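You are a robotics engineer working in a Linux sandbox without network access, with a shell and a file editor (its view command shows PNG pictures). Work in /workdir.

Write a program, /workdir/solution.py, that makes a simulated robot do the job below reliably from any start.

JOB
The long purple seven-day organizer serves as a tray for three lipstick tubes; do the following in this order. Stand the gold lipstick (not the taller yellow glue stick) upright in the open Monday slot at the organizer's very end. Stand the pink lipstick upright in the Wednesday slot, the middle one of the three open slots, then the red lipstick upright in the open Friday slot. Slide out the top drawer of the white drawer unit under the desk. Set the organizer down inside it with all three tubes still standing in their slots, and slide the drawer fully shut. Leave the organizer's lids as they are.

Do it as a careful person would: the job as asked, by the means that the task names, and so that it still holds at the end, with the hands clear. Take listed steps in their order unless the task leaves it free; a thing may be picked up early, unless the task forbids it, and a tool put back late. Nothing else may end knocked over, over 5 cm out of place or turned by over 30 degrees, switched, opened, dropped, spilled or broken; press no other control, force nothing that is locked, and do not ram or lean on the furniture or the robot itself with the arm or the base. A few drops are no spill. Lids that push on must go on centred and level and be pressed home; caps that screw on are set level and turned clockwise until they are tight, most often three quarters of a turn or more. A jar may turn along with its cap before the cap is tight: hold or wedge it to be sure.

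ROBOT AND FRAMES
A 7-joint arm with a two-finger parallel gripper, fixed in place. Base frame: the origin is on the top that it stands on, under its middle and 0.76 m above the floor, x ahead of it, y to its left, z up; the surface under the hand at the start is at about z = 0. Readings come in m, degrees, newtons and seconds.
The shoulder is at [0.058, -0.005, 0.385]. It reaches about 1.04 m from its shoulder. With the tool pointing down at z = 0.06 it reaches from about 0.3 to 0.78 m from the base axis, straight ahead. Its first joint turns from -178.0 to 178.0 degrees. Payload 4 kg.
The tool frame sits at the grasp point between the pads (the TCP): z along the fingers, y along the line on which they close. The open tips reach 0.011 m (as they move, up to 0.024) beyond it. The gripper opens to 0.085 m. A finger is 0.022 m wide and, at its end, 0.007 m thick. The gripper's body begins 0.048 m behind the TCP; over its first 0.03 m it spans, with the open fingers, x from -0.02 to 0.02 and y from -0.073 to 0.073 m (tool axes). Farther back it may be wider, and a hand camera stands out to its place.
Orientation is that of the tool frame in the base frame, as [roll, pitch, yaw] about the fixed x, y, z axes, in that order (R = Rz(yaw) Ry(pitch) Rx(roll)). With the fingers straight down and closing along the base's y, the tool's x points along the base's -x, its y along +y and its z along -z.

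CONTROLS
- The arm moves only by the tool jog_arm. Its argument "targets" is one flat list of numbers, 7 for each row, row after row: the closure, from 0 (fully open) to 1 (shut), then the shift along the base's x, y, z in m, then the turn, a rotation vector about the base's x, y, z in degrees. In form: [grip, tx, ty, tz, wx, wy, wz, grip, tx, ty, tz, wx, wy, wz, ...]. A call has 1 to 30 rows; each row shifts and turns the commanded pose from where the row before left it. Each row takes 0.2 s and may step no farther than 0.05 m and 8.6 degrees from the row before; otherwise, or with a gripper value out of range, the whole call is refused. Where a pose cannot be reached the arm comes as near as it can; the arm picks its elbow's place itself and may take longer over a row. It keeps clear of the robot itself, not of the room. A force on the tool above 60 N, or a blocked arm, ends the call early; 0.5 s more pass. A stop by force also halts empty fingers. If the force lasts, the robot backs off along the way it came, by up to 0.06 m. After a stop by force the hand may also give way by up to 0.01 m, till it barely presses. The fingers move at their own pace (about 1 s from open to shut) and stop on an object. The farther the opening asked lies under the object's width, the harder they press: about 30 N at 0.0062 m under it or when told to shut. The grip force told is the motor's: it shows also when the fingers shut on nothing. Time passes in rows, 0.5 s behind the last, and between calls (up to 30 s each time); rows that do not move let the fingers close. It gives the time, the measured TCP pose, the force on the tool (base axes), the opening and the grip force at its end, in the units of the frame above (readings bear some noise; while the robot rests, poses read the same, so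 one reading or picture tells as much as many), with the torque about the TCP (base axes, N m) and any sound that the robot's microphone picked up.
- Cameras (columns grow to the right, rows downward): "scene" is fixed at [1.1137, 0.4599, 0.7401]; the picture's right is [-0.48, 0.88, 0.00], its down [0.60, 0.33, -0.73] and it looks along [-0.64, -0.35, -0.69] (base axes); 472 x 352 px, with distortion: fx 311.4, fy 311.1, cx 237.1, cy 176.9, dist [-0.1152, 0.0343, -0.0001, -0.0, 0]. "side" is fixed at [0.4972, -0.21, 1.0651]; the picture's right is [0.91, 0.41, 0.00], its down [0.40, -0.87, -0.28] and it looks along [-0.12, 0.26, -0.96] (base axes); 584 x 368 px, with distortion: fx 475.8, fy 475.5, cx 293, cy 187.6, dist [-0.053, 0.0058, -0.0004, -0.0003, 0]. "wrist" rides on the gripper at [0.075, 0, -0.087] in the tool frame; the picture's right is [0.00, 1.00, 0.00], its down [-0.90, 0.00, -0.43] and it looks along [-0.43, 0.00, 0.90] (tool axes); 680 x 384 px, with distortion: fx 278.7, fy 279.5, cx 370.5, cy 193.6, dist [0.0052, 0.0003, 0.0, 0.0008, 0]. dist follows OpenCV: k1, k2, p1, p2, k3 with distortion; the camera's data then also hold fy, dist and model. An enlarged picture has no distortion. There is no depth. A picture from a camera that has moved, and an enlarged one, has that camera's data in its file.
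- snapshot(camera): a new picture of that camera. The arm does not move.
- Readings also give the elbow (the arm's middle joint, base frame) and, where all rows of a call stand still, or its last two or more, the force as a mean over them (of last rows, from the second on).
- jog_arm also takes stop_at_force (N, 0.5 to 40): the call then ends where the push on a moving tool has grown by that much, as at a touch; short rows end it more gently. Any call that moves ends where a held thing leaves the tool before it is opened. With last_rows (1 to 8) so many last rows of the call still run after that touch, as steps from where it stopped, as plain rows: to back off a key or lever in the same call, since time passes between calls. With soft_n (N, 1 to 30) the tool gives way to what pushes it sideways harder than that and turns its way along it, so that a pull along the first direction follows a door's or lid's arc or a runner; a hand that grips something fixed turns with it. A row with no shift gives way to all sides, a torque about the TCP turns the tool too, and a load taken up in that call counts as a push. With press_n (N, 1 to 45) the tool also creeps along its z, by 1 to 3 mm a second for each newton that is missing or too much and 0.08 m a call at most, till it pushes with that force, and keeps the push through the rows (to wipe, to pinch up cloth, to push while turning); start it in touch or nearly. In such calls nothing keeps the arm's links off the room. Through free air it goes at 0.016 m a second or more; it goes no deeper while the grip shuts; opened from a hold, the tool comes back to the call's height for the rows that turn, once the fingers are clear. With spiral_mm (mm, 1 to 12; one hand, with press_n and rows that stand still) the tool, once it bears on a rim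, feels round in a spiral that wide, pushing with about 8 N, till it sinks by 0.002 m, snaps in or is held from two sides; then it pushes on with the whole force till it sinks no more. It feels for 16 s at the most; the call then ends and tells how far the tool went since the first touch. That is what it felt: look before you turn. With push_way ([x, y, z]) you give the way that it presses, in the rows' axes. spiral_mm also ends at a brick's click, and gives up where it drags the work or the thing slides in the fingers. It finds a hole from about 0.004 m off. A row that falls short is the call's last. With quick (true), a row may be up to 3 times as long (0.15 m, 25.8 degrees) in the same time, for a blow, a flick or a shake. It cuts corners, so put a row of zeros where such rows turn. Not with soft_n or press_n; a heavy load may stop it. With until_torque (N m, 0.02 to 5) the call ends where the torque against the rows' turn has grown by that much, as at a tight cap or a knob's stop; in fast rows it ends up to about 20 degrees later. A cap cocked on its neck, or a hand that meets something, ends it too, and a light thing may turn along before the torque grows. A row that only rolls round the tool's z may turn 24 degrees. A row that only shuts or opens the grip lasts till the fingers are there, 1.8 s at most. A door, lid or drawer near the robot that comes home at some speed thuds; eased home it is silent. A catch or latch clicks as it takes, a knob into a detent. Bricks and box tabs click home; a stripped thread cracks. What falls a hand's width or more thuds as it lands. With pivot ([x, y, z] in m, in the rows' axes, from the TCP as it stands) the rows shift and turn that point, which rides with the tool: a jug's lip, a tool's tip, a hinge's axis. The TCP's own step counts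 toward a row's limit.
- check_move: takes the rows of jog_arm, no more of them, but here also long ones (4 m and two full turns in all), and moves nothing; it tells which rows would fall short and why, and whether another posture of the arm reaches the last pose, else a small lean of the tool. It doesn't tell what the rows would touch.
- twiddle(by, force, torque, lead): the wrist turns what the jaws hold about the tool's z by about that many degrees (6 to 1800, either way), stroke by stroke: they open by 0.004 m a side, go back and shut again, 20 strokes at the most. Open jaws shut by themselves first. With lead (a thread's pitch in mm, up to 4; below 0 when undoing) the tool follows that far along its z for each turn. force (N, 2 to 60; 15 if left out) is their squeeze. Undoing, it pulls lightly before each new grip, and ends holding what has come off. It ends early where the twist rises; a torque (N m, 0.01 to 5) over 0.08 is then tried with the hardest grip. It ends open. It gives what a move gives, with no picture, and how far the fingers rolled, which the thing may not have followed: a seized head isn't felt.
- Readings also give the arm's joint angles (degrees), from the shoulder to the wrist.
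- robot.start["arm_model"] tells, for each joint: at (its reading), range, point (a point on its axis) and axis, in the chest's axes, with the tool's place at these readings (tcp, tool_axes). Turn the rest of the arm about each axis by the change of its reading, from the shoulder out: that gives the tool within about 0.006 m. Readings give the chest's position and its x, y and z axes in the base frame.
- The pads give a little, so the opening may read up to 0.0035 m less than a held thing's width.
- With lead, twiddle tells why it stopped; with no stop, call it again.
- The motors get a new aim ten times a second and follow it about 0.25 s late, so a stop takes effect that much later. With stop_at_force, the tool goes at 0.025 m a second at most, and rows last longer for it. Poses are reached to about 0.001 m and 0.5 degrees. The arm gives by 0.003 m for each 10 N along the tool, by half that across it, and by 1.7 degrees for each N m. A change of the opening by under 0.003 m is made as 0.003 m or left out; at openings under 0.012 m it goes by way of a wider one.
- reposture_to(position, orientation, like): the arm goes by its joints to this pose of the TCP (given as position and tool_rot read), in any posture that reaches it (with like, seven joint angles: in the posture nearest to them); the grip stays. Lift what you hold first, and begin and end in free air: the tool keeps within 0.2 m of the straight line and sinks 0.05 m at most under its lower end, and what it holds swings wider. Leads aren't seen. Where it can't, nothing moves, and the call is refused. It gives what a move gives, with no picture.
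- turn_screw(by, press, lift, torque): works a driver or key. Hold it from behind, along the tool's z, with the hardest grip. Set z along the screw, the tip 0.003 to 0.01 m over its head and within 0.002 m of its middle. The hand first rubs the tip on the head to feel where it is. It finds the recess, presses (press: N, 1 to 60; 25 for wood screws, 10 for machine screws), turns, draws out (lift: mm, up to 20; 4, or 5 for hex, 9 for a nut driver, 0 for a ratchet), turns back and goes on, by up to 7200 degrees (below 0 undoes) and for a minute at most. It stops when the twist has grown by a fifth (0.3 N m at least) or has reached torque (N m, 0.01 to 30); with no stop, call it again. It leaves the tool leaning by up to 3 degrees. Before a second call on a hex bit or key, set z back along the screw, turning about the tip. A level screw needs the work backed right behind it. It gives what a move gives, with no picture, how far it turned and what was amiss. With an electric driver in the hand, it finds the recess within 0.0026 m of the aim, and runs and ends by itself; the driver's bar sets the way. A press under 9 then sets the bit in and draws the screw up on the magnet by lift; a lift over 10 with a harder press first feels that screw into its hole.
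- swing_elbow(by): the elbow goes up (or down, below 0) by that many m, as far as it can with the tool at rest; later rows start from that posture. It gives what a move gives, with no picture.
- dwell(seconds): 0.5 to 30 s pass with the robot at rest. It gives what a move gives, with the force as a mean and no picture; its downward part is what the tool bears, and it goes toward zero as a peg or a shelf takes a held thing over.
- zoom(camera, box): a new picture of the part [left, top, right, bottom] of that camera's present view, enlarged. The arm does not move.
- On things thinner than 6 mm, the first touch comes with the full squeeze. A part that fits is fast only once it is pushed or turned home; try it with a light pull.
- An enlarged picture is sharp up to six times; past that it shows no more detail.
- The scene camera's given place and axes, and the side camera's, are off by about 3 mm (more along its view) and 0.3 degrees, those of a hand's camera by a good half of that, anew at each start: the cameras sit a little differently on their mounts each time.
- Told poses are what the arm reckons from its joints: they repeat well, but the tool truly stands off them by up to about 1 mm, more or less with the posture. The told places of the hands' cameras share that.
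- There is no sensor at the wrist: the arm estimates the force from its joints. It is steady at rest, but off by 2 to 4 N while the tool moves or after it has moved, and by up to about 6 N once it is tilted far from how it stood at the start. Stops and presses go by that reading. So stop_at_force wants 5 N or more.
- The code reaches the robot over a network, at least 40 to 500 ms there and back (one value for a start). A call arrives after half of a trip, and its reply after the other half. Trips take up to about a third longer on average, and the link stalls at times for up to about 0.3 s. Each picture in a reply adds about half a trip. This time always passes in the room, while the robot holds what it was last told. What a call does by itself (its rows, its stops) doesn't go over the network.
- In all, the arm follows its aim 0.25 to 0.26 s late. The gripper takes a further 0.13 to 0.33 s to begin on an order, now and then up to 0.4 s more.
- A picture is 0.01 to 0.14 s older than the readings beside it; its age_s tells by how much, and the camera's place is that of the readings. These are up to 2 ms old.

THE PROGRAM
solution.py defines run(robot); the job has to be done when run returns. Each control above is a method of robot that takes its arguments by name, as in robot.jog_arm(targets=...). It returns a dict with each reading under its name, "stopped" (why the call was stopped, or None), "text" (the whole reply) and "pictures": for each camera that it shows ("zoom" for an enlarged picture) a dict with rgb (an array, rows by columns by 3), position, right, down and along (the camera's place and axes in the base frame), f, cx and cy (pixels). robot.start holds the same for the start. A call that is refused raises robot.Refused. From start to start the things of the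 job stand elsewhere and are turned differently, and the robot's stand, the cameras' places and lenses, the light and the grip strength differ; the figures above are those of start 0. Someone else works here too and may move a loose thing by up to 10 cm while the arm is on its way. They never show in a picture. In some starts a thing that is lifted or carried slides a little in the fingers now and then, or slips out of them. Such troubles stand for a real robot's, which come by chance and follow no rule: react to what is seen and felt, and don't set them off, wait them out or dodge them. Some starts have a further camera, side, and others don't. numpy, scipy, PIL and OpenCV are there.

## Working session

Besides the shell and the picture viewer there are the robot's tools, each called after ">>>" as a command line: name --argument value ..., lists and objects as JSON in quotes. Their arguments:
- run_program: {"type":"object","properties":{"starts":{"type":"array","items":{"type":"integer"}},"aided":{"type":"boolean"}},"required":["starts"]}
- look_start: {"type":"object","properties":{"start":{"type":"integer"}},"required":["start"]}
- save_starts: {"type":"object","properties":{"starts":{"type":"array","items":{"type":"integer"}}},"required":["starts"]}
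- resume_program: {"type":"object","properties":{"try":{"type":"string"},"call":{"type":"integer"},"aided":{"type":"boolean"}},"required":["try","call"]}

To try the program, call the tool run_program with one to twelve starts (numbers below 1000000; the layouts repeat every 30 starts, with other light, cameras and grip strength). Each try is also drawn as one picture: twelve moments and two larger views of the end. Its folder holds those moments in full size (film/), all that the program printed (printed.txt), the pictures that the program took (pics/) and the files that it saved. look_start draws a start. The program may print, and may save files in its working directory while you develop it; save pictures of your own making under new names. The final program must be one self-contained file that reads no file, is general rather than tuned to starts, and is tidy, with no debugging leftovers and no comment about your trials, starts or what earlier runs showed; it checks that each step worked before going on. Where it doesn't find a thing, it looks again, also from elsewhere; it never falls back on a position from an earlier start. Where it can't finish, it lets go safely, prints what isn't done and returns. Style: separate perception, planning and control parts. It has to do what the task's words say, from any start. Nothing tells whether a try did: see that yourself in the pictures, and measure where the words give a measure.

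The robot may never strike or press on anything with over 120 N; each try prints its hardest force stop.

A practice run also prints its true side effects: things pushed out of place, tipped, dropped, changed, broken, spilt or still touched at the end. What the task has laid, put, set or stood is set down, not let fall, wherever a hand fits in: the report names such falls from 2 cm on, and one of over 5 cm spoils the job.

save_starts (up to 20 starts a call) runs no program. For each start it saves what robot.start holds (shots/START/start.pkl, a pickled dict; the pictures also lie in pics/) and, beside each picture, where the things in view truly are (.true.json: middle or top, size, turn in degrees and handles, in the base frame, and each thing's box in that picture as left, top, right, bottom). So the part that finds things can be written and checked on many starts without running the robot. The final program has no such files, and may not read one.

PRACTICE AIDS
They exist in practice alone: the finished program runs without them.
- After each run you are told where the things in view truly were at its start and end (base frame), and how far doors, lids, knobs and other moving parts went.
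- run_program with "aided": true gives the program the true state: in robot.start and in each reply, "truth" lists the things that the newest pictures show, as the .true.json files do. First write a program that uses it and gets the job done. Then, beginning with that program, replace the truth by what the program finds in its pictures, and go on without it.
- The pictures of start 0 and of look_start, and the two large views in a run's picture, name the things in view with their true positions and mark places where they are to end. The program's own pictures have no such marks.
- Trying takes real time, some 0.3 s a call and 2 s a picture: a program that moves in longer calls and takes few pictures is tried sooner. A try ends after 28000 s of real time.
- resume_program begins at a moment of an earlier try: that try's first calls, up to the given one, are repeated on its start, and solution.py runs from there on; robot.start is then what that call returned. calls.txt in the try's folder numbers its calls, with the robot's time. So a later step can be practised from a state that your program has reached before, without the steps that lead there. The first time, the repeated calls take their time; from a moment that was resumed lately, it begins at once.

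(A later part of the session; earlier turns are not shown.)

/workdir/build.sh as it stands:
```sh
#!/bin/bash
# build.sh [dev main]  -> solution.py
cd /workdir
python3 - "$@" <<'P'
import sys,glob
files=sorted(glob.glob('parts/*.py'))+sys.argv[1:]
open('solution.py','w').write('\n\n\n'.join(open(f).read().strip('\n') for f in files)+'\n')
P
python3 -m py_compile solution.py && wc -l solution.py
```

```bash
cd /workdir && cat parts/80_job.py
```

```text
# ------------------------------------------------------------------ control: the job

HAND_OVER, WIDE_OPEN = 0.145, 0.3


class Job:
    """The steps of the job. Each one checks its result and raises Trouble where it has gone wrong."""

    def __init__(self, robot):
        self.arm = Arm(robot)
        self.eye = Eye(robot, self.arm)
        self.world = World()
        self.done = False

    # -- getting about

    def way_to(self, goal):
        return route(self.world.room(), self.arm.aim, goal, hand_boxes(self.arm.width, self.world.load()))

    def travel(self, goal, speed=0.2):
        for pose in self.way_to(goal):
            self.arm.go(pose, speed)

    def straighten(self):
        """Lift the empty hand high up and bring the arm into its plain posture."""
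        arm = self.arm
        home, joints = home_pose(arm.aim.p)
        for pose in self.way_to(Pose(home.p, arm.aim.R)):
            arm.move(pose)
        arm.reposture(home, joints)

    def look_from(self, tool):
        self.travel(tool)
        return self.eye.look()

    def first_in_reach(self, tools, purpose, hover=0.0):
        """The first of the poses that the arm can get to, by way of a stop `hover` above it."""
        for tool in tools[:20]:
            if self.arm.reaches(*self.way_to(tool.shifted(hover * UP)), tool):
                return tool
        raise Trouble(f"there is no clear way to {purpose}")

    def look_at(self, point, yaws):
        tools = close_views(self.world.room(), self.arm.aim, point, yaws)
        return self.look_from(self.first_in_reach(tools, "a close look"))

    # -- keeping track of the things

    def places_to_search(self):
        world = self.world
        if world.tray:
            yield world.tray.p
        if world.drawer:
            yield world.drawer.at(0, -0.15, 0)
        for view in self.eye.fixed_views():
            tray = find_tray(view, world.levels())
            if tray:
                yield tray.p
        for way in (0, 30, -30, 65, -65):
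            yield 0.55 * heading(way)

    def survey(self):
        """Look from high up, at one place after another, until the organizer, the edge and the tubes are known."""
        world, found, all_views = self.world, None, []
        self.arm.open(0.02)
        for focus in self.places_to_search():
            self.straighten()
            views = [self.look_from(tool) for tool in lookouts(focus)]
            all_views += views
            found = next(filter(None, (find_tray(view, world.levels(), world.tray) for view in views)), found)
            world.tray = found or world.tray
            world.edge = world.edge or find_desk_edge(views, focus)
            for colour in world.waiting():
                tube = find_tube(views, colour, world.levels(), found)
                if tube:
                    world.loose[colour] = tube
            if found and world.edge and len(world.tubes()) == len(SLOTS):
                break
        else:
            raise Trouble("not all of the things are in sight")
        known = placed(TRAY, found) + [piece for tube in world.tubes().values() for piece in placed(TUBE, tube)]
        world.clutter = find_clutter(all_views + list(self.eye.fixed_views()), found.p, known, world.edge)
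        for colour, tube in list(world.loose.items()):
            if not world.stands_free(tube):
                self.inspect_tube(colour)

    def track_tray(self, view):
        """Note where the view shows the organizer; returns how far that is from where it was."""
        world = self.world
        tray = find_tray(view, world.levels(), world.tray)
        if tray is None:
            raise Trouble("the organizer is not where it was")
        distance, angle = world.tray.gap(tray)
        world.tray = tray
        return distance + np.radians(angle) * TRAY_HALF_LENGTH

    def calibrate(self):
        """Measure the hand camera's offset by seeing the organizer from two sides."""
        tools, trays = [], []
        for side in (50, -50):
            self.track_tray(self.look_at(self.world.tray.p, [bearing(self.world.tray.p) + side]))
            tools.append(self.arm.pose)
            trays.append(self.world.tray)
        offset = camera_offset(tools, trays)
        if np.linalg.norm(offset) > 0.008:
            raise Trouble("the organizer was not at the same place in two views")
        self.eye.offset, self.eye.calibrated = offset, True
        self.world.tray = trays[-1].shifted(-tools[-1].R @ offset)

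    def inspect_tray(self):
        """Look at the organizer from near by, and note which tubes stand in their slots."""
        world = self.world
        for _ in range(3):
            view = self.look_at(world.tray.p, (world.tray.yaw + 90, world.tray.yaw - 90))
            if self.track_tray(view) < 0.03:
                break
        for colour in [colour for colour in SLOTS if colour not in world.loose]:
            tube = tube_in_slot(view, world.tray, colour)
            if tube:
                world.note_tube(colour, tube)
            elif colour in world.seated:
                self.inspect_tube(colour)
        return view

    def inspect_tube(self, colour):
        """Measure a tube that may lie or lean from two sides, and tell its cap from its foot."""
        world, views = self.world, []
        middle = tube_middle(world.tubes()[colour])
        for side in (50, -50):
            view = self.look_at(middle - 0.03 * UP, bearing(middle) + side + np.array([0, 20, -20]))
            views.append(self.eye.zoom(view, middle, 0.13))
        tube = find_tube(views, colour, world.levels(), world.tray)
        if tube is None:
            world.forget_tube(colour)
            raise Trouble(f"the {colour} tube is not where it was")
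        tube = fit(views, TUBE, tube, colour, (0.003, 0.003, 0.003, 5, 5, 0), reach=0.003)
        world.note_tube(colour, cap_first(views[-1], tube, colour) if tube.tilt > 50 else tube)

    # -- the tubes

    def hover_over_tube(self, colour):
        """Bring the open hand over the tube, following it if it has been moved; returns the gripping pose."""
        world = self.world
        for _ in range(4):
            tube = world.loose[colour]
            openings = dict(tube_grips(world.room(colour), tube, slot_floor(world.tray, SLOTS[colour])))
            tool = self.first_in_reach(list(openings), f"the {colour} tube", 0.06)
            self.arm.open(openings[tool])
            seen = follow_tube(self.look_from(tool.shifted(0.06 * UP)), colour, tube)
            if seen is None:
                break
            world.loose[colour] = seen
            if seen.gap(tube)[0] < 0.007:
                return tool.shifted(seen.p - tube.p)
        world.forget_tube(colour)
        raise Trouble(f"the {colour} tube is not where it was")

    def take_tube(self, colour):
        arm, world = self.arm, self.world
        tool = self.hover_over_tube(colour)
        tube = world.loose.pop(colour)
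        arm.go(tool.shifted(0.05 * UP), 0.05)
        arm.go(tool, 0.025, stop_at_force=8)
        arm.grip(2 * TUBE_RADIUS, TUBE_SQUEEZE)
        world.held, world.grip = colour, arm.pose.inverse() @ tube
        world.grip.p[1] = 0.0
        arm.go(tool.shifted(0.04 * UP), 0.06)
        self.look_at_hold()

    def look_at_hold(self):
        """See whether the load has shifted between the fingers; returns the view."""
        view, tool, world = self.eye.look(), self.arm.pose, self.world
        expected = tool @ world.grip
        seen = held_tray(view, expected) if world.held == "tray" else held_tube(view, tool, world.held, expected)
        world.grip = tool.inverse() @ seen
        return view

    def release_tube(self):
        """Let go of the tube and wipe the pads down along it. Returns False, holding it again, if it clings."""
        arm, world = self.arm, self.world
        rest = arm.pose @ world.grip
        arm.open(RELEASE_OPENING)
        arm.move(arm.aim.shifted(-0.004 * UP), 0.012, stop_at_force=6)
        arm.go(arm.aim.shifted(0.035 * UP), 0.04)
        if tube_clings(self.eye.look(), arm.pose, arm.width, world.held, world.grip, rest):
            arm.grip(2 * TUBE_RADIUS, TUBE_SQUEEZE)
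            return False
        world.held = None
        arm.go(arm.aim.shifted(0.035 * UP), 0.06)
        return True

    def set_tube_aside(self):
        """Put the held tube on a free part of the desk."""
        arm, world = self.arm, self.world
        tool = self.first_in_reach(aside_poses(world.room(), world.edge, arm.aim, world.grip), "a free place", 0.04)
        self.travel(tool.shifted(0.04 * UP), 0.12)
        self.look_at_hold()
        colour, tube = world.held, arm.aim @ world.grip
        if tube.tilt < 50:
            arm.go(standing(arm.aim, world.grip, tube.p * [1, 1, 0] + 0.02 * UP), 0.05)
        arm.touch_down(0.05)
        tube = arm.pose @ world.grip
        if not self.release_tube():
            raise Trouble(f"the {colour} tube clings to a finger")
        world.loose[colour] = Pose(tube.p * [1, 1, 0]) if tube.tilt < 50 else tube

    def hover_over_slot(self, day):
        """Carry the held tube over its slot, following the organizer if it has been moved."""
        arm, world = self.arm, self.world
        for _ in range(4):
            tools = slot_poses(world.room(), arm.aim, world.grip, world.tray, day)
            tool = self.first_in_reach(tools, "the slot", 0.09)
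            self.travel(tool.shifted(0.09 * UP), 0.12)
            if self.track_tray(self.look_at_hold()) < 0.01:
                arm.go(standing(arm.aim, world.grip, slot_floor(world.tray, day) + 0.035 * UP), 0.06)
                if self.track_tray(self.look_at_hold()) < 0.006:
                    return
        raise Trouble("the organizer does not stay in one place")

    def insert_tube(self, colour):
        arm, world, day = self.arm, self.world, SLOTS[colour]
        for _ in range(3):
            self.hover_over_slot(day)
            arm.go(standing(arm.aim, world.grip, slot_floor(world.tray, day) + 0.024 * UP), 0.03)
            touched = arm.touch_down(0.05)
            self.track_tray(self.eye.look())
            tube = arm.pose @ world.grip
            if touched and foot_in_slot(world.tray, colour, tube) and self.release_tube():
                world.note_tube(colour, Pose(tube.p))
                return
            arm.go(arm.aim.shifted(0.05 * UP), 0.05)
        raise Trouble(f"the {colour} tube does not go into its slot")

    def seat_tube(self, colour):
        """Stand a tube in its slot, or on the desk first if it needs a better grip."""
        self.take_tube(colour)
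        if not is_firm_grip(self.world.grip):
            self.set_tube_aside()
            return
        self.insert_tube(colour)
        self.inspect_tray()
        if colour not in self.world.seated:
            raise Trouble(f"the {colour} tube is not standing in its slot")

    # -- the drawer

    def find_drawer(self):
        world = self.world
        self.arm.open(MAX_OPENING)
        for tool in front_views(world.edge, world.tray.p):
            views = [self.look_from(tool)]
            handle = find_top_handle(views[0], world.edge)
            if handle:
                views.append(self.look_from(drawer_view(Drawer(handle), 0.08)))
                for reach in (0.01, 0.004):
                    handle = fit(views, HANDLE, handle, "brass", (0.01, 0.01, 0.01, 0, 0, 2), reach)
                if drawer_travel(views[1], handle) is not None:
                    world.drawer = Drawer(handle)
                    return
        raise Trouble("the top drawer's handle is not in sight")

    def read_drawer(self):
        drawer = self.world.drawer
        for out in (0.08, 0.0):
            pulled = drawer_travel(self.look_from(drawer_view(drawer, out)), drawer.shut)
            if pulled is not None:
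                drawer.pulled = pulled
                return
        raise Trouble("the top drawer's handle is not in sight")

    def slide_drawer(self, way_in, width, target):
        """Grip the drawer and slide it until it stands out by `target`; the last bit home goes by feel."""
        arm, drawer = self.arm, self.world.drawer
        far, near, grip = way_in(drawer)
        begin, way = drawer.pulled, np.sign(target - drawer.pulled)
        arm.open(width + 0.02)
        self.travel(far)
        arm.go(near, 0.12)
        try:
            arm.go(grip, 0.025, stop_at_force=8)
            arm.grip(width)
            start = arm.pose.p
            for speed in (0.05, 0.03):
                left = way * (max(target, 0.015) - drawer.pulled)
                if left > 0.003:
                    arm.move(arm.aim.shifted(way * left * drawer.out), speed, loaded=True)
                    arm.check_hold()
                    drawer.pulled = begin + (arm.pose.p - start) @ drawer.out
            if target == 0:
                arm.move(arm.aim.shifted(-0.06 * drawer.out), 0.012, loaded=True, stop_at_force=12)
                drawer.pulled = begin + (arm.pose.p - start) @ drawer.out
        finally:
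            arm.move(arm.pose, 0.05)
            arm.open(width + 0.02)
            for pose, speed in zip(way_in(drawer)[1::-1], (0.05, 0.12)):
                arm.move(pose, speed)
        self.read_drawer()

    def open_drawer(self):
        """Start the drawer by its handle, then take it by its rim, which stays within reach."""
        if self.world.drawer is None:
            self.find_drawer()
        drawer = self.world.drawer
        if drawer.pulled < HAND_OVER - 0.02:
            self.slide_drawer(handle_grip, 2 * HANDLE_RADIUS, HAND_OVER)
        if HAND_OVER - 0.02 <= drawer.pulled < WIDE_OPEN - 0.02:
            self.slide_drawer(rim_grip, FRONT_THICKNESS, WIDE_OPEN)
        if drawer.pulled < WIDE_OPEN - 0.02:
            raise Trouble("the drawer has not come out far enough")

    def close_drawer(self):
        drawer = self.world.drawer
        if drawer.pulled > HAND_OVER + 0.01:
            self.slide_drawer(rim_grip, FRONT_THICKNESS, HAND_OVER - 0.01)
        if drawer.pulled <= HAND_OVER + 0.01:
            self.slide_drawer(handle_grip, 2 * HANDLE_RADIUS, 0.0)
        if drawer.pulled > 0.003:
            raise Trouble("the drawer is not shut")

    # -- the organizer

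    def tray_is_in_order(self):
        """Check the tubes, and press the Thursday lid shut again if the fingers have lifted it."""
        arm, world = self.arm, self.world
        for presses in range(3):
            view = self.inspect_tray()
            if len(world.seated) < len(SLOTS):
                return False
            if presses == 2 or lid_angle([view], world.tray, THURSDAY, world.tubes().values()) < 7:
                return True
            above, *sweep = lid_press(world.tray)
            arm.open(TRAY_OPENING)
            self.travel(above)
            for pose in sweep:
                if arm.move(pose, 0.015, stop_at_force=6):
                    break
            arm.go(arm.aim.shifted(0.08 * UP), 0.05)

    def find_spot(self):
        drawer = self.world.drawer
        view = self.look_from(drawer_view(drawer, -0.17))
        spots = ranked((20 * (1 - bareness(view, spot)) + 0.1 * k, spot) for k, spot in enumerate(drawer_spots(drawer)))
        if bareness(view, spots[0]) < 0.85:
            raise Trouble("there is no free place in the drawer")
        return spots[0]

    def take_tray(self):
        arm, world = self.arm, self.world
        arm.open(TRAY_OPENING)
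        for _ in range(4):
            tool = self.first_in_reach(tray_grips(world.room("tray"), world.tray), "the organizer", 0.09)
            if self.track_tray(self.look_from(tool.shifted(0.09 * UP))) < 0.006:
                break
        else:
            raise Trouble("the organizer does not stay in one place")
        tool = min(tray_grips(world.room("tray"), world.tray), key=lambda pose: pose.gap(tool)[1])
        arm.go(tool.shifted(0.085 * UP), 0.05)
        arm.go(tool, 0.025, stop_at_force=8)
        arm.grip(TRAY_GRIP_WIDTH)
        world.held, world.grip = "tray", arm.pose.inverse() @ world.tray
        arm.go(tool.shifted(0.03 * UP), 0.04)
        self.look_at_hold()
        sag, tip = (tool @ world.grip).gap(world.tray)
        if sag > 0.007 or tip > 6:
            raise Trouble("the organizer has slid in the fingers")

    def set_tray_down(self, spot):
        """Carry the held organizer to a place, either end first, and stand it there."""
        arm, world = self.arm, self.world
        ways = [spot.nudged([0, 0, 0.03, 0, 0, flip]) for flip in (0, 180)]
        above = min(ways, key=lambda pose: abs((pose @ world.grip.inverse()).roll))
        self.travel(above @ world.grip.inverse(), 0.08)
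        self.look_at_hold()
        if (arm.pose @ world.grip).tilt > 3:
            arm.go(above @ world.grip.inverse(), 0.03)
        if not arm.touch_down(0.05):
            raise Trouble("the organizer found nothing to stand on")
        tray = arm.pose @ world.grip
        world.tray, world.held = level_pose(*tray.p[:2], spot.p[2], tray.yaw), None
        arm.open(TRAY_OPENING)
        arm.go(arm.aim.shifted(0.1 * UP), 0.06)

    # -- the whole

    def step(self):
        """Do what is next."""
        world = self.world
        if world.edge is None or len(world.tubes()) < len(SLOTS):
            self.survey()
        elif not self.eye.calibrated:
            self.calibrate()
        elif world.waiting():
            self.seat_tube(world.waiting()[0])
        elif not world.stowed:
            self.open_drawer()
            spot = self.find_spot()
            self.straighten()
            if self.tray_is_in_order():
                self.take_tray()
                self.set_tray_down(spot)
        elif world.drawer.pulled < WIDE_OPEN - 0.02 or self.tray_is_in_order():
            self.close_drawer()
            self.done = True

    def let_go(self):
        """Put down what the hand still holds, open it and lift it clear."""
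        arm, world = self.arm, self.world
        arm.wait(1.0)
        if arm.holding:
            try:
                if world.held == "tray":
                    self.set_tray_down(world.tray)
                else:
                    self.set_tube_aside()
            except Trouble:
                if arm.holding:
                    arm.move(arm.aim.shifted(-0.3 * UP), 0.025, stop_at_force=6)
        opening = max(arm.width, (arm.gripped or 0.0) + 0.016)
        world.held = None
        arm.open(opening)
        arm.move(Pose([*arm.aim.p[:2], max(arm.aim.p[2], 0.16)], arm.aim.R), 0.06)

    def recover(self):
        self.let_go()
        if self.world.drawer:
            self.read_drawer()
        self.straighten()
        if self.world.tray and not (self.world.stowed and self.world.drawer.pulled < WIDE_OPEN - 0.02):
            try:
                self.inspect_tray()
            except Trouble:
                self.survey()

    def undone(self):
        world = self.world
        steps = [f"standing the {colour} tube in its slot" for colour in world.waiting()]
        steps += [] if world.tray and world.stowed else ["putting the organizer in the drawer"]
        return ", ".join(steps + ["shutting the drawer on it"])


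def run(robot):
    job, troubles, upset = Job(robot), 0, False
    for _ in range(40):
        try:
            if upset:
                job.recover()
            else:
                job.step()
            upset = False
        except (Trouble, robot.Refused) as trouble:
            print(f"Trouble: {trouble}")
            troubles, upset = troubles + 1, True
        if job.done:
            print("The job is done.")
            return
        if troubles > 10:
            break
    job.let_go()
    print(f"Not done: {job.undone()}.")
```

```bash
cd /workdir && cat dev/f1.py dev/fault.py dev/wrap.py dev/lg.py dev/sh.py; ls runs/019_start7; cat runs/019_start7/printed.txt | tail -20
```

```text
def STOP(c): return (('>take_tube',c,1) if c!='tray' else ('>open_drawer',c,1),'stop')
FAULTS={
 0:[(('take_tube','gold',3),'drop',0,30,-0.015),STOP('pink')],
 4:[(('take_tube','gold',3),'regrip',0.04,0.015),(('hover_over_slot','pink',1),'drop',180,12),STOP('red')],
 5:[(('take_tube','gold',3),'drop',90,30,-0.015),STOP('pink')],
 7:[(('travel<hover_over_slot','gold',2),'drop'),STOP('pink')],
 3:[(('take_tray','tray',3),'drop'),(('>touch_down','tray',1),'drop')],
 10:[(('take_tube','red',3),'drop',60,30,-0.015),(('take_tray','tray',3),'regrip',0.03,0.009)],
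}
_run0=run
def run(robot):
    import inspect
    p=np.array(robot.start['position']); key=min(START_AT,key=lambda k:np.linalg.norm(p-START_AT[k]))
    faults=list(FAULTS.get(key,[])) if np.linalg.norm(p-START_AT[key])<0.002 else []
    st={}; counts={}
    oi=Job.__init__
    def init(self,r): oi(self,r); st['job']=self
    Job.__init__=init
    def drop(job,way=0,tilt=0,up=0.0,shift=0.0,catch=True):
        arm=job.arm; c=arm.closure; here=arm.pose
        there=Pose(here.p+up*UP+shift*heading(way),turn(heading(way+90),tilt)@here.R if tilt else here.R)
        def rows(a,b,cl):
            r=rows_through([a.toward(b,s) for s in np.linspace(0,1,7)]); return [float(v) for x in r for v in (cl,*x)]
        if tilt or up or shift: robot.jog_arm(targets=rows(here,there,c))
        o=max(0.0,1-(arm.width+0.014)/MAX_OPENING)
        robot.jog_arm(targets=[o,0,0,0,0,0,0]*3)
        top=here.shifted(0.04*UP)
        robot.jog_arm(targets=rows(there,top,o))
        arm.reading=robot.jog_arm(targets=[c,0,0,0,0,0,0]*2); arm.aim=arm.pose
        arm.check_hold()
    def move(job,what,dx,dy,dyaw=0):
        w=job.world
        if what=='tray': w.tray=Pose(w.tray.p+[dx,dy,0],turn(UP,dyaw)@w.tray.R)
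        else: w.loose[what]=w.loose[what].shifted([dx,dy,0])
    def slide(job,along,swing):
        w=job.world; pads=np.array([0,0,0.008])
        g=Pose(pads,turn([0,1,0],swing))@w.grip.shifted(-pads); w.grip=g.shifted(along*g.R[:,2])
    def regrip(job,lifted,up):
        arm=job.arm; c=arm.closure; o=max(0.0,1-(arm.width+0.012)/MAX_OPENING)
        def z(cl,d): return [float(v) for _ in range(6) for v in (cl,0,0,d/6,0,0,0)]
        robot.jog_arm(targets=z(c,-lifted)); robot.jog_arm(targets=z(o,0)[:14]); robot.jog_arm(targets=z(o,up)); robot.jog_arm(targets=z(c,0)[:14])
        arm.reading=robot.jog_arm(targets=z(c,lifted-up)); arm.aim=arm.pose
    def stop(job): raise KeyError('stop here')
    acts=dict(drop=drop,move=move,slide=slide,regrip=regrip,stop=stop)
    otd=Arm.touch_down
    def td(self,d): fire('>touch_down'); return otd(self,d)
    Arm.touch_down=td
    def fire(tag):
        job=st['job']; w=job.world
        tag=(tag,w.held or (w.waiting()+['tray'])[0]); counts[tag]=counts.get(tag,0)+1
        for f in list(faults):
            if f[0]==tag+(counts[tag],):
                faults.remove(f); print('FAULT',f); acts[f[1]](job,*f[2:])
    og=Arm.go
    def go(self,*a,**k):
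        og(self,*a,**k)
        names=[f.function for f in inspect.stack(0)[1:4]]
        fire(names[0] if names[0]!='travel' else 'travel<'+(names[1] if names[1]!='look_from' else names[2]))
    Arm.go=go
    for n in ('take_tube','insert_tube','take_tray','open_drawer','set_tray_down','calibrate'):
        def mk(n,f):
            def g(self,*a): fire('>'+n); return f(self,*a)
            return g
        setattr(Job,n,mk(n,getattr(Job,n)))
    _run0(robot)
    if faults: print('UNUSED',faults)
_run=run
def run(robot):
    import pickle,traceback,time,inspect,builtins
    shots=[]; L=open('log.txt','w'); st={'arm':None}
    def lg(*a): builtins.print(*a,file=L); L.flush()
    def pr(*a): lg('##',*a); builtins.print(*a)
    globals()['print']=pr
    def who(): return '<'.join([f.function for f in inspect.stack(0) if f.function in Job.__dict__ and f.function not in('step','travel','look_from')][:2])
    def fmt(x):
        if isinstance(x,Pose): return f"({(x.p*1e3).round(1).tolist()} y{x.yaw:.1f} t{x.tilt:.1f})"
        if isinstance(x,np.ndarray): return str(x.round(4).tolist()) if x.size<5 else f'n={len(x)}'
        if isinstance(x,float): return f'{x:.4f}'
        return str(x)
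    def tr(r):
        T=r.get('truth')
        if not T: return ''
        return ' TRUE '+' '.join(f"{t['name'][:4]}{t['centre']}y{t['yaw']}t{t['tilt']}" for t in T if t['name'] in('lipstick','pill organizer'))+''.join(f" {t['name'][-12:]}={t['now']}" for t in T if 'thursday' in t['name'] or 'top drawer' in t['name'])
    oj=Arm._jog
    def jog(self,rows,**o):
        st['arm']=self; s=oj(self,rows,**o); r=self.reading
        known=('time','position','tool_rot','ft_force','wrist_torque','gripper_width','finger_force','joint angles','elbow','chest','joints allow','mean force','stops so far')
        lg(f"{r['time']:.0f}",who(),len(rows),np.round(r['position'],4).tolist(),np.round(r['tool_rot']).astype(int).tolist(),'F',np.round(r['ft_force']).astype(int).tolist(),'w',r['gripper_width'],round(r['finger_force']),np.round(r['joint angles']).astype(int).tolist(),[l[:70] for l in r['text'].split('\n') if not l.startswith(known)] or '')
        return s
    Arm._jog=jog
    orp=Arm.reposture
    def rp(self,g,j):
        orp(self,g,j); r=self.reading; lg(f"{r['time']:.0f}",'REPOSTURE',np.round(r['position'],3).tolist(),np.round(r['joint angles']).astype(int).tolist(),r['stopped'])
    Arm.reposture=rp
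    ofh=Eye._from_hand
    def fh(self,reply):
        v=ofh(self,reply); (p,)=reply['pictures'].values(); a=self.arm
        q={k:x for k,x in p.items() if k!='rgb'}; q['png']=cv2.imencode('.png',np.asarray(p['rgb']))[1]
        shots.append(dict(tag=who(),pic=q,truth=reply.get('truth',[]),p=a.pose.p,R=a.pose.R,width=a.width,off=self.offset.copy()))
        lg('  PIC',len(shots)-1,tr(reply)); return v
    Eye._from_hand=fh
    def spy(n):
        f=globals()[n]
        def g(*a,**k):
            t=time.time(); x=f(*a,**k); lg('   ',n,[b for b in a if isinstance(b,str)] or '',fmt(x),f'{time.time()-t:.1f}s'); return x
        globals()[n]=g
    for n in 'find_tray find_tube follow_tube held_tray held_tube tube_in_slot tube_clings cap_first lid_angle find_desk_edge find_top_handle drawer_travel bareness find_clutter camera_offset'.split(): spy(n)
    orr=Arm.reaches
    def reaches(self,*g):
        x=orr(self,*g)
        if not x: lg('    unreachable',fmt(g[-1]))
        return x
    Arm.reaches=reaches
    try: _run(robot)
    except KeyError as e: pr(traceback.format_exc() if 'stop here' not in str(e) else 'STOPPED')
    except Exception: pr(traceback.format_exc())
    finally: pickle.dump(shots,open('shots.pkl','wb'))
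import sys,re,glob
f=glob.glob(f'/workdir/runs/{sys.argv[1]}*/log.txt')[0]; a,b=int(sys.argv[2]),int(sys.argv[3]); keep=sys.argv[4:] 
for i,l in enumerate(open(f),1):
    if a<=i<=b:
        l=l.rstrip()
        if keep and not any(k in l for k in keep): continue
        l=re.sub(r' (top drawer|thursday lid|k top drawer|hursday lid)=\S+','',l); l=l.replace(', ',',').replace('.0t','t').replace('0.','.')
        print(i,l[:230])
from viz import *
S=nshots(sys.argv[1]); cols=int(sys.argv[2]); sc=float(sys.argv[3]); keys=sys.argv[4:]
S=[(i,s) for i,s in enumerate(S) if not keys or str(i) in keys or any(k in s['tag'] for k in keys if not k.isdigit())]
mont([s['pic']['rgb'] for i,s in S],'/tmp/a.png',cols,sc,[f"{i} {s['tag']}" for i,s in S])
calls.txt
film
film.png
log.txt
pics
printed.txt
shots.pkl
solution.py
FAULT (('travel<hover_over_slot', 'gold', 2), 'drop')
FAULT (('>take_tube', 'pink', 1), 'stop')
STOPPED
```

```bash
cd /workdir && grep -n "FAULT" runs/019_start7/log.txt; python3 dev/lg.py 019_start7 55 110 | cut -c1-220
```

```text
40:## FAULT (('travel<hover_over_slot', 'gold', 2), 'drop')
64:## FAULT (('>take_tube', 'pink', 1), 'stop')
55 79 release_tube<insert_tube 7 [.5292,.06,.0924] [180,0,75] F [0,1,-2] w .034 0 [-5,49,-19,101,26,34,45]
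56   PIC 10  TRUE lips[.529,.06,.037]y75t0 lips[.6,-.06,.033]y0t0 lips[.42,.04,.033]y0t0 pill[.617,.034,.01]y-16t0
57     tube_clings ['gold'] False .0s
58 81 release_tube<insert_tube 5 [.5288,.0597,.1282] [180,0,75] F [2,0,-1] w .034 0 [-6,46,-21,100,25,39,46]
59 82 look_at<inspect_tray 2 [.5289,.0603,.1528] [180,0,75] F [1,1,-1] w .034 0 [-7,43,-23,100,23,42,48]
60 83 look_at<inspect_tray 5 [.6148,.0246,.1537] [-180,0,74] F [0,1,-2] w .034 0 [-10,51,-23,81,22,53,55]
61   PIC 11  TRUE lips[.529,.06,.037]y75t0 lips[.6,-.06,.033]y0t0 lips[.42,.04,.033]y0t0 pill[.617,.034,.01]y-16t0
62     find_tray  ([618.0,33.9,.2] y-16.2 t.0) .3s
63     tube_in_slot ['gold'] ([528.6,58.8,4.2] y-16.2 t.0) .1s
64 ## FAULT (('>take_tube','pink',1),'stop')
65 ## STOPPED
```

```bash
cd /workdir && python3 dev/lg.py 019_start7 34 55 | cut -c1-220; python3 dev/lg.py 019_start3 1 400 held_tray FAULT Trouble '##' lid_angle | cut -c1-220
```

```text
34 50 take_tube<seat_tube 2 [.4412,-.0513,.0576] [180,0,0] F [0,1,0] w .0211 39 [-9,47,-2,119,5,14,4]
35 52 take_tube<seat_tube 6 [.4405,-.0518,.0986] [180,0,0] F [1,1,0] w .0211 40 [-9,41,-2,119,4,20,4]
36   PIC 6  TRUE lips[.439,-.051,.074]y0t0 lips[.6,-.06,.033]y0t0 lips[.42,.04,.033]y0t0 pill[.617,.034,.01]y-16t0
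37     held_tube ['gold'] ([44.3,-51.9,4.0] y-.5 t.0) .1s
38 54 hover_over_slot<insert_tube 6 [.4408,-.0515,.1925] [-180,0,0] F [1,0,-2] w .0211 39 [-11,28,-4,116,3,36,5]
39 57 hover_over_slot<insert_tube 13 [.5287,.0612,.1911] [180,0,75] F [1,1,0] w .0211 40 [-9,39,-25,98,21,47,49]
40 ## FAULT (('travel<hover_over_slot','gold',2),'drop')
41 65 hover_over_slot<insert_tube 6 [.5276,.0601,.1518] [180,0,75] F [0,1,0] w .0211 39 [-7,43,-23,100,23,42,47]
42   PIC 7  TRUE lips[.527,.06,.127]y75t0 lips[.6,-.06,.033]y0t0 lips[.42,.04,.033]y0t0 pill[.617,.034,.01]y-16t0
43     held_tube ['gold'] ([527.5,59.8,93.2] y74.6 t.1) .1s
44     find_tray  ([618.0,33.9,.0] y-16.3 t.0) .3s
45 68 hover_over_slot<insert_tube 7 [.5295,.0606,.0979] [180,0,75] F [1,0,-1] w .0211 39 [-5,49,-19,101,26,35,45]
46   PIC 8  TRUE lips[.529,.06,.074]y75t0 lips[.6,-.06,.033]y0t0 lips[.42,.04,.033]y0t0 pill[.617,.034,.01]y-16t0
47     held_tube ['gold'] ([529.4,6.3,4.3] y74.6 t.1) .1s
48     find_tray  ([618.1,34.0,.5] y-16.2 t.0) .4s
49 70 insert_tube<seat_tube 4 [.5285,.06,.086] [180,0,75] F [2,2,0] w .0211 40 [-5,50,-19,101,27,34,45]
50 73 insert_tube<seat_tube 23 [.5294,.06,.0615] [180,0,75] F [0,1,-1] w .0211 40 [-4,53,-17,101,28,30,44] ['stopped in row 14: the force on the tool changed by as much as was ask']
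51   PIC 9  TRUE lips[.529,.06,.037]y75t0 lips[.6,-.06,.033]y0t0 lips[.42,.04,.033]y0t0 pill[.617,.034,.01]y-16t0
52     find_tray  ([618.1,34.4,.6] y-16.2 t.0) .4s
53 75 release_tube<insert_tube 2 [.5294,.0599,.0615] [180,0,75] F [1,1,-1] w .034 0 [-4,53,-17,101,28,30,44]
54 77 release_tube<insert_tube 4 [.5288,.0596,.0575] [180,0,75] F [0,0,0] w .034 0 [-4,53,-17,101,28,30,44]
55 79 release_tube<insert_tube 7 [.5292,.06,.0924] [180,0,75] F [0,1,-2] w .034 0 [-5,49,-19,101,26,34,45]
219     lid_angle  .0000 .0s
229 ## FAULT (('take_tray','tray',3),'drop')
230 ## Trouble: the fingers have lost what they held
317     lid_angle  .0000 .0s
328     held_tray  ([573.1,49.8,27.6] y-21.1 t.4) .1s
332     held_tray  ([564.9,27.3,-169.8] y-.2 t.4) .1s
333 ## FAULT (('>touch_down','tray',1),'drop')
334 ## Trouble: the fingers have lost what they held
368     lid_angle  .0000 .0s
```

```bash
cd /workdir && ./build.sh && cp solution.py old/solution_020.py && rm -rf old/parts_020 && cp -r parts old/parts_020 && ./build.sh dev/wrap.py
```

```text
1694 solution.py
1747 solution.py
```

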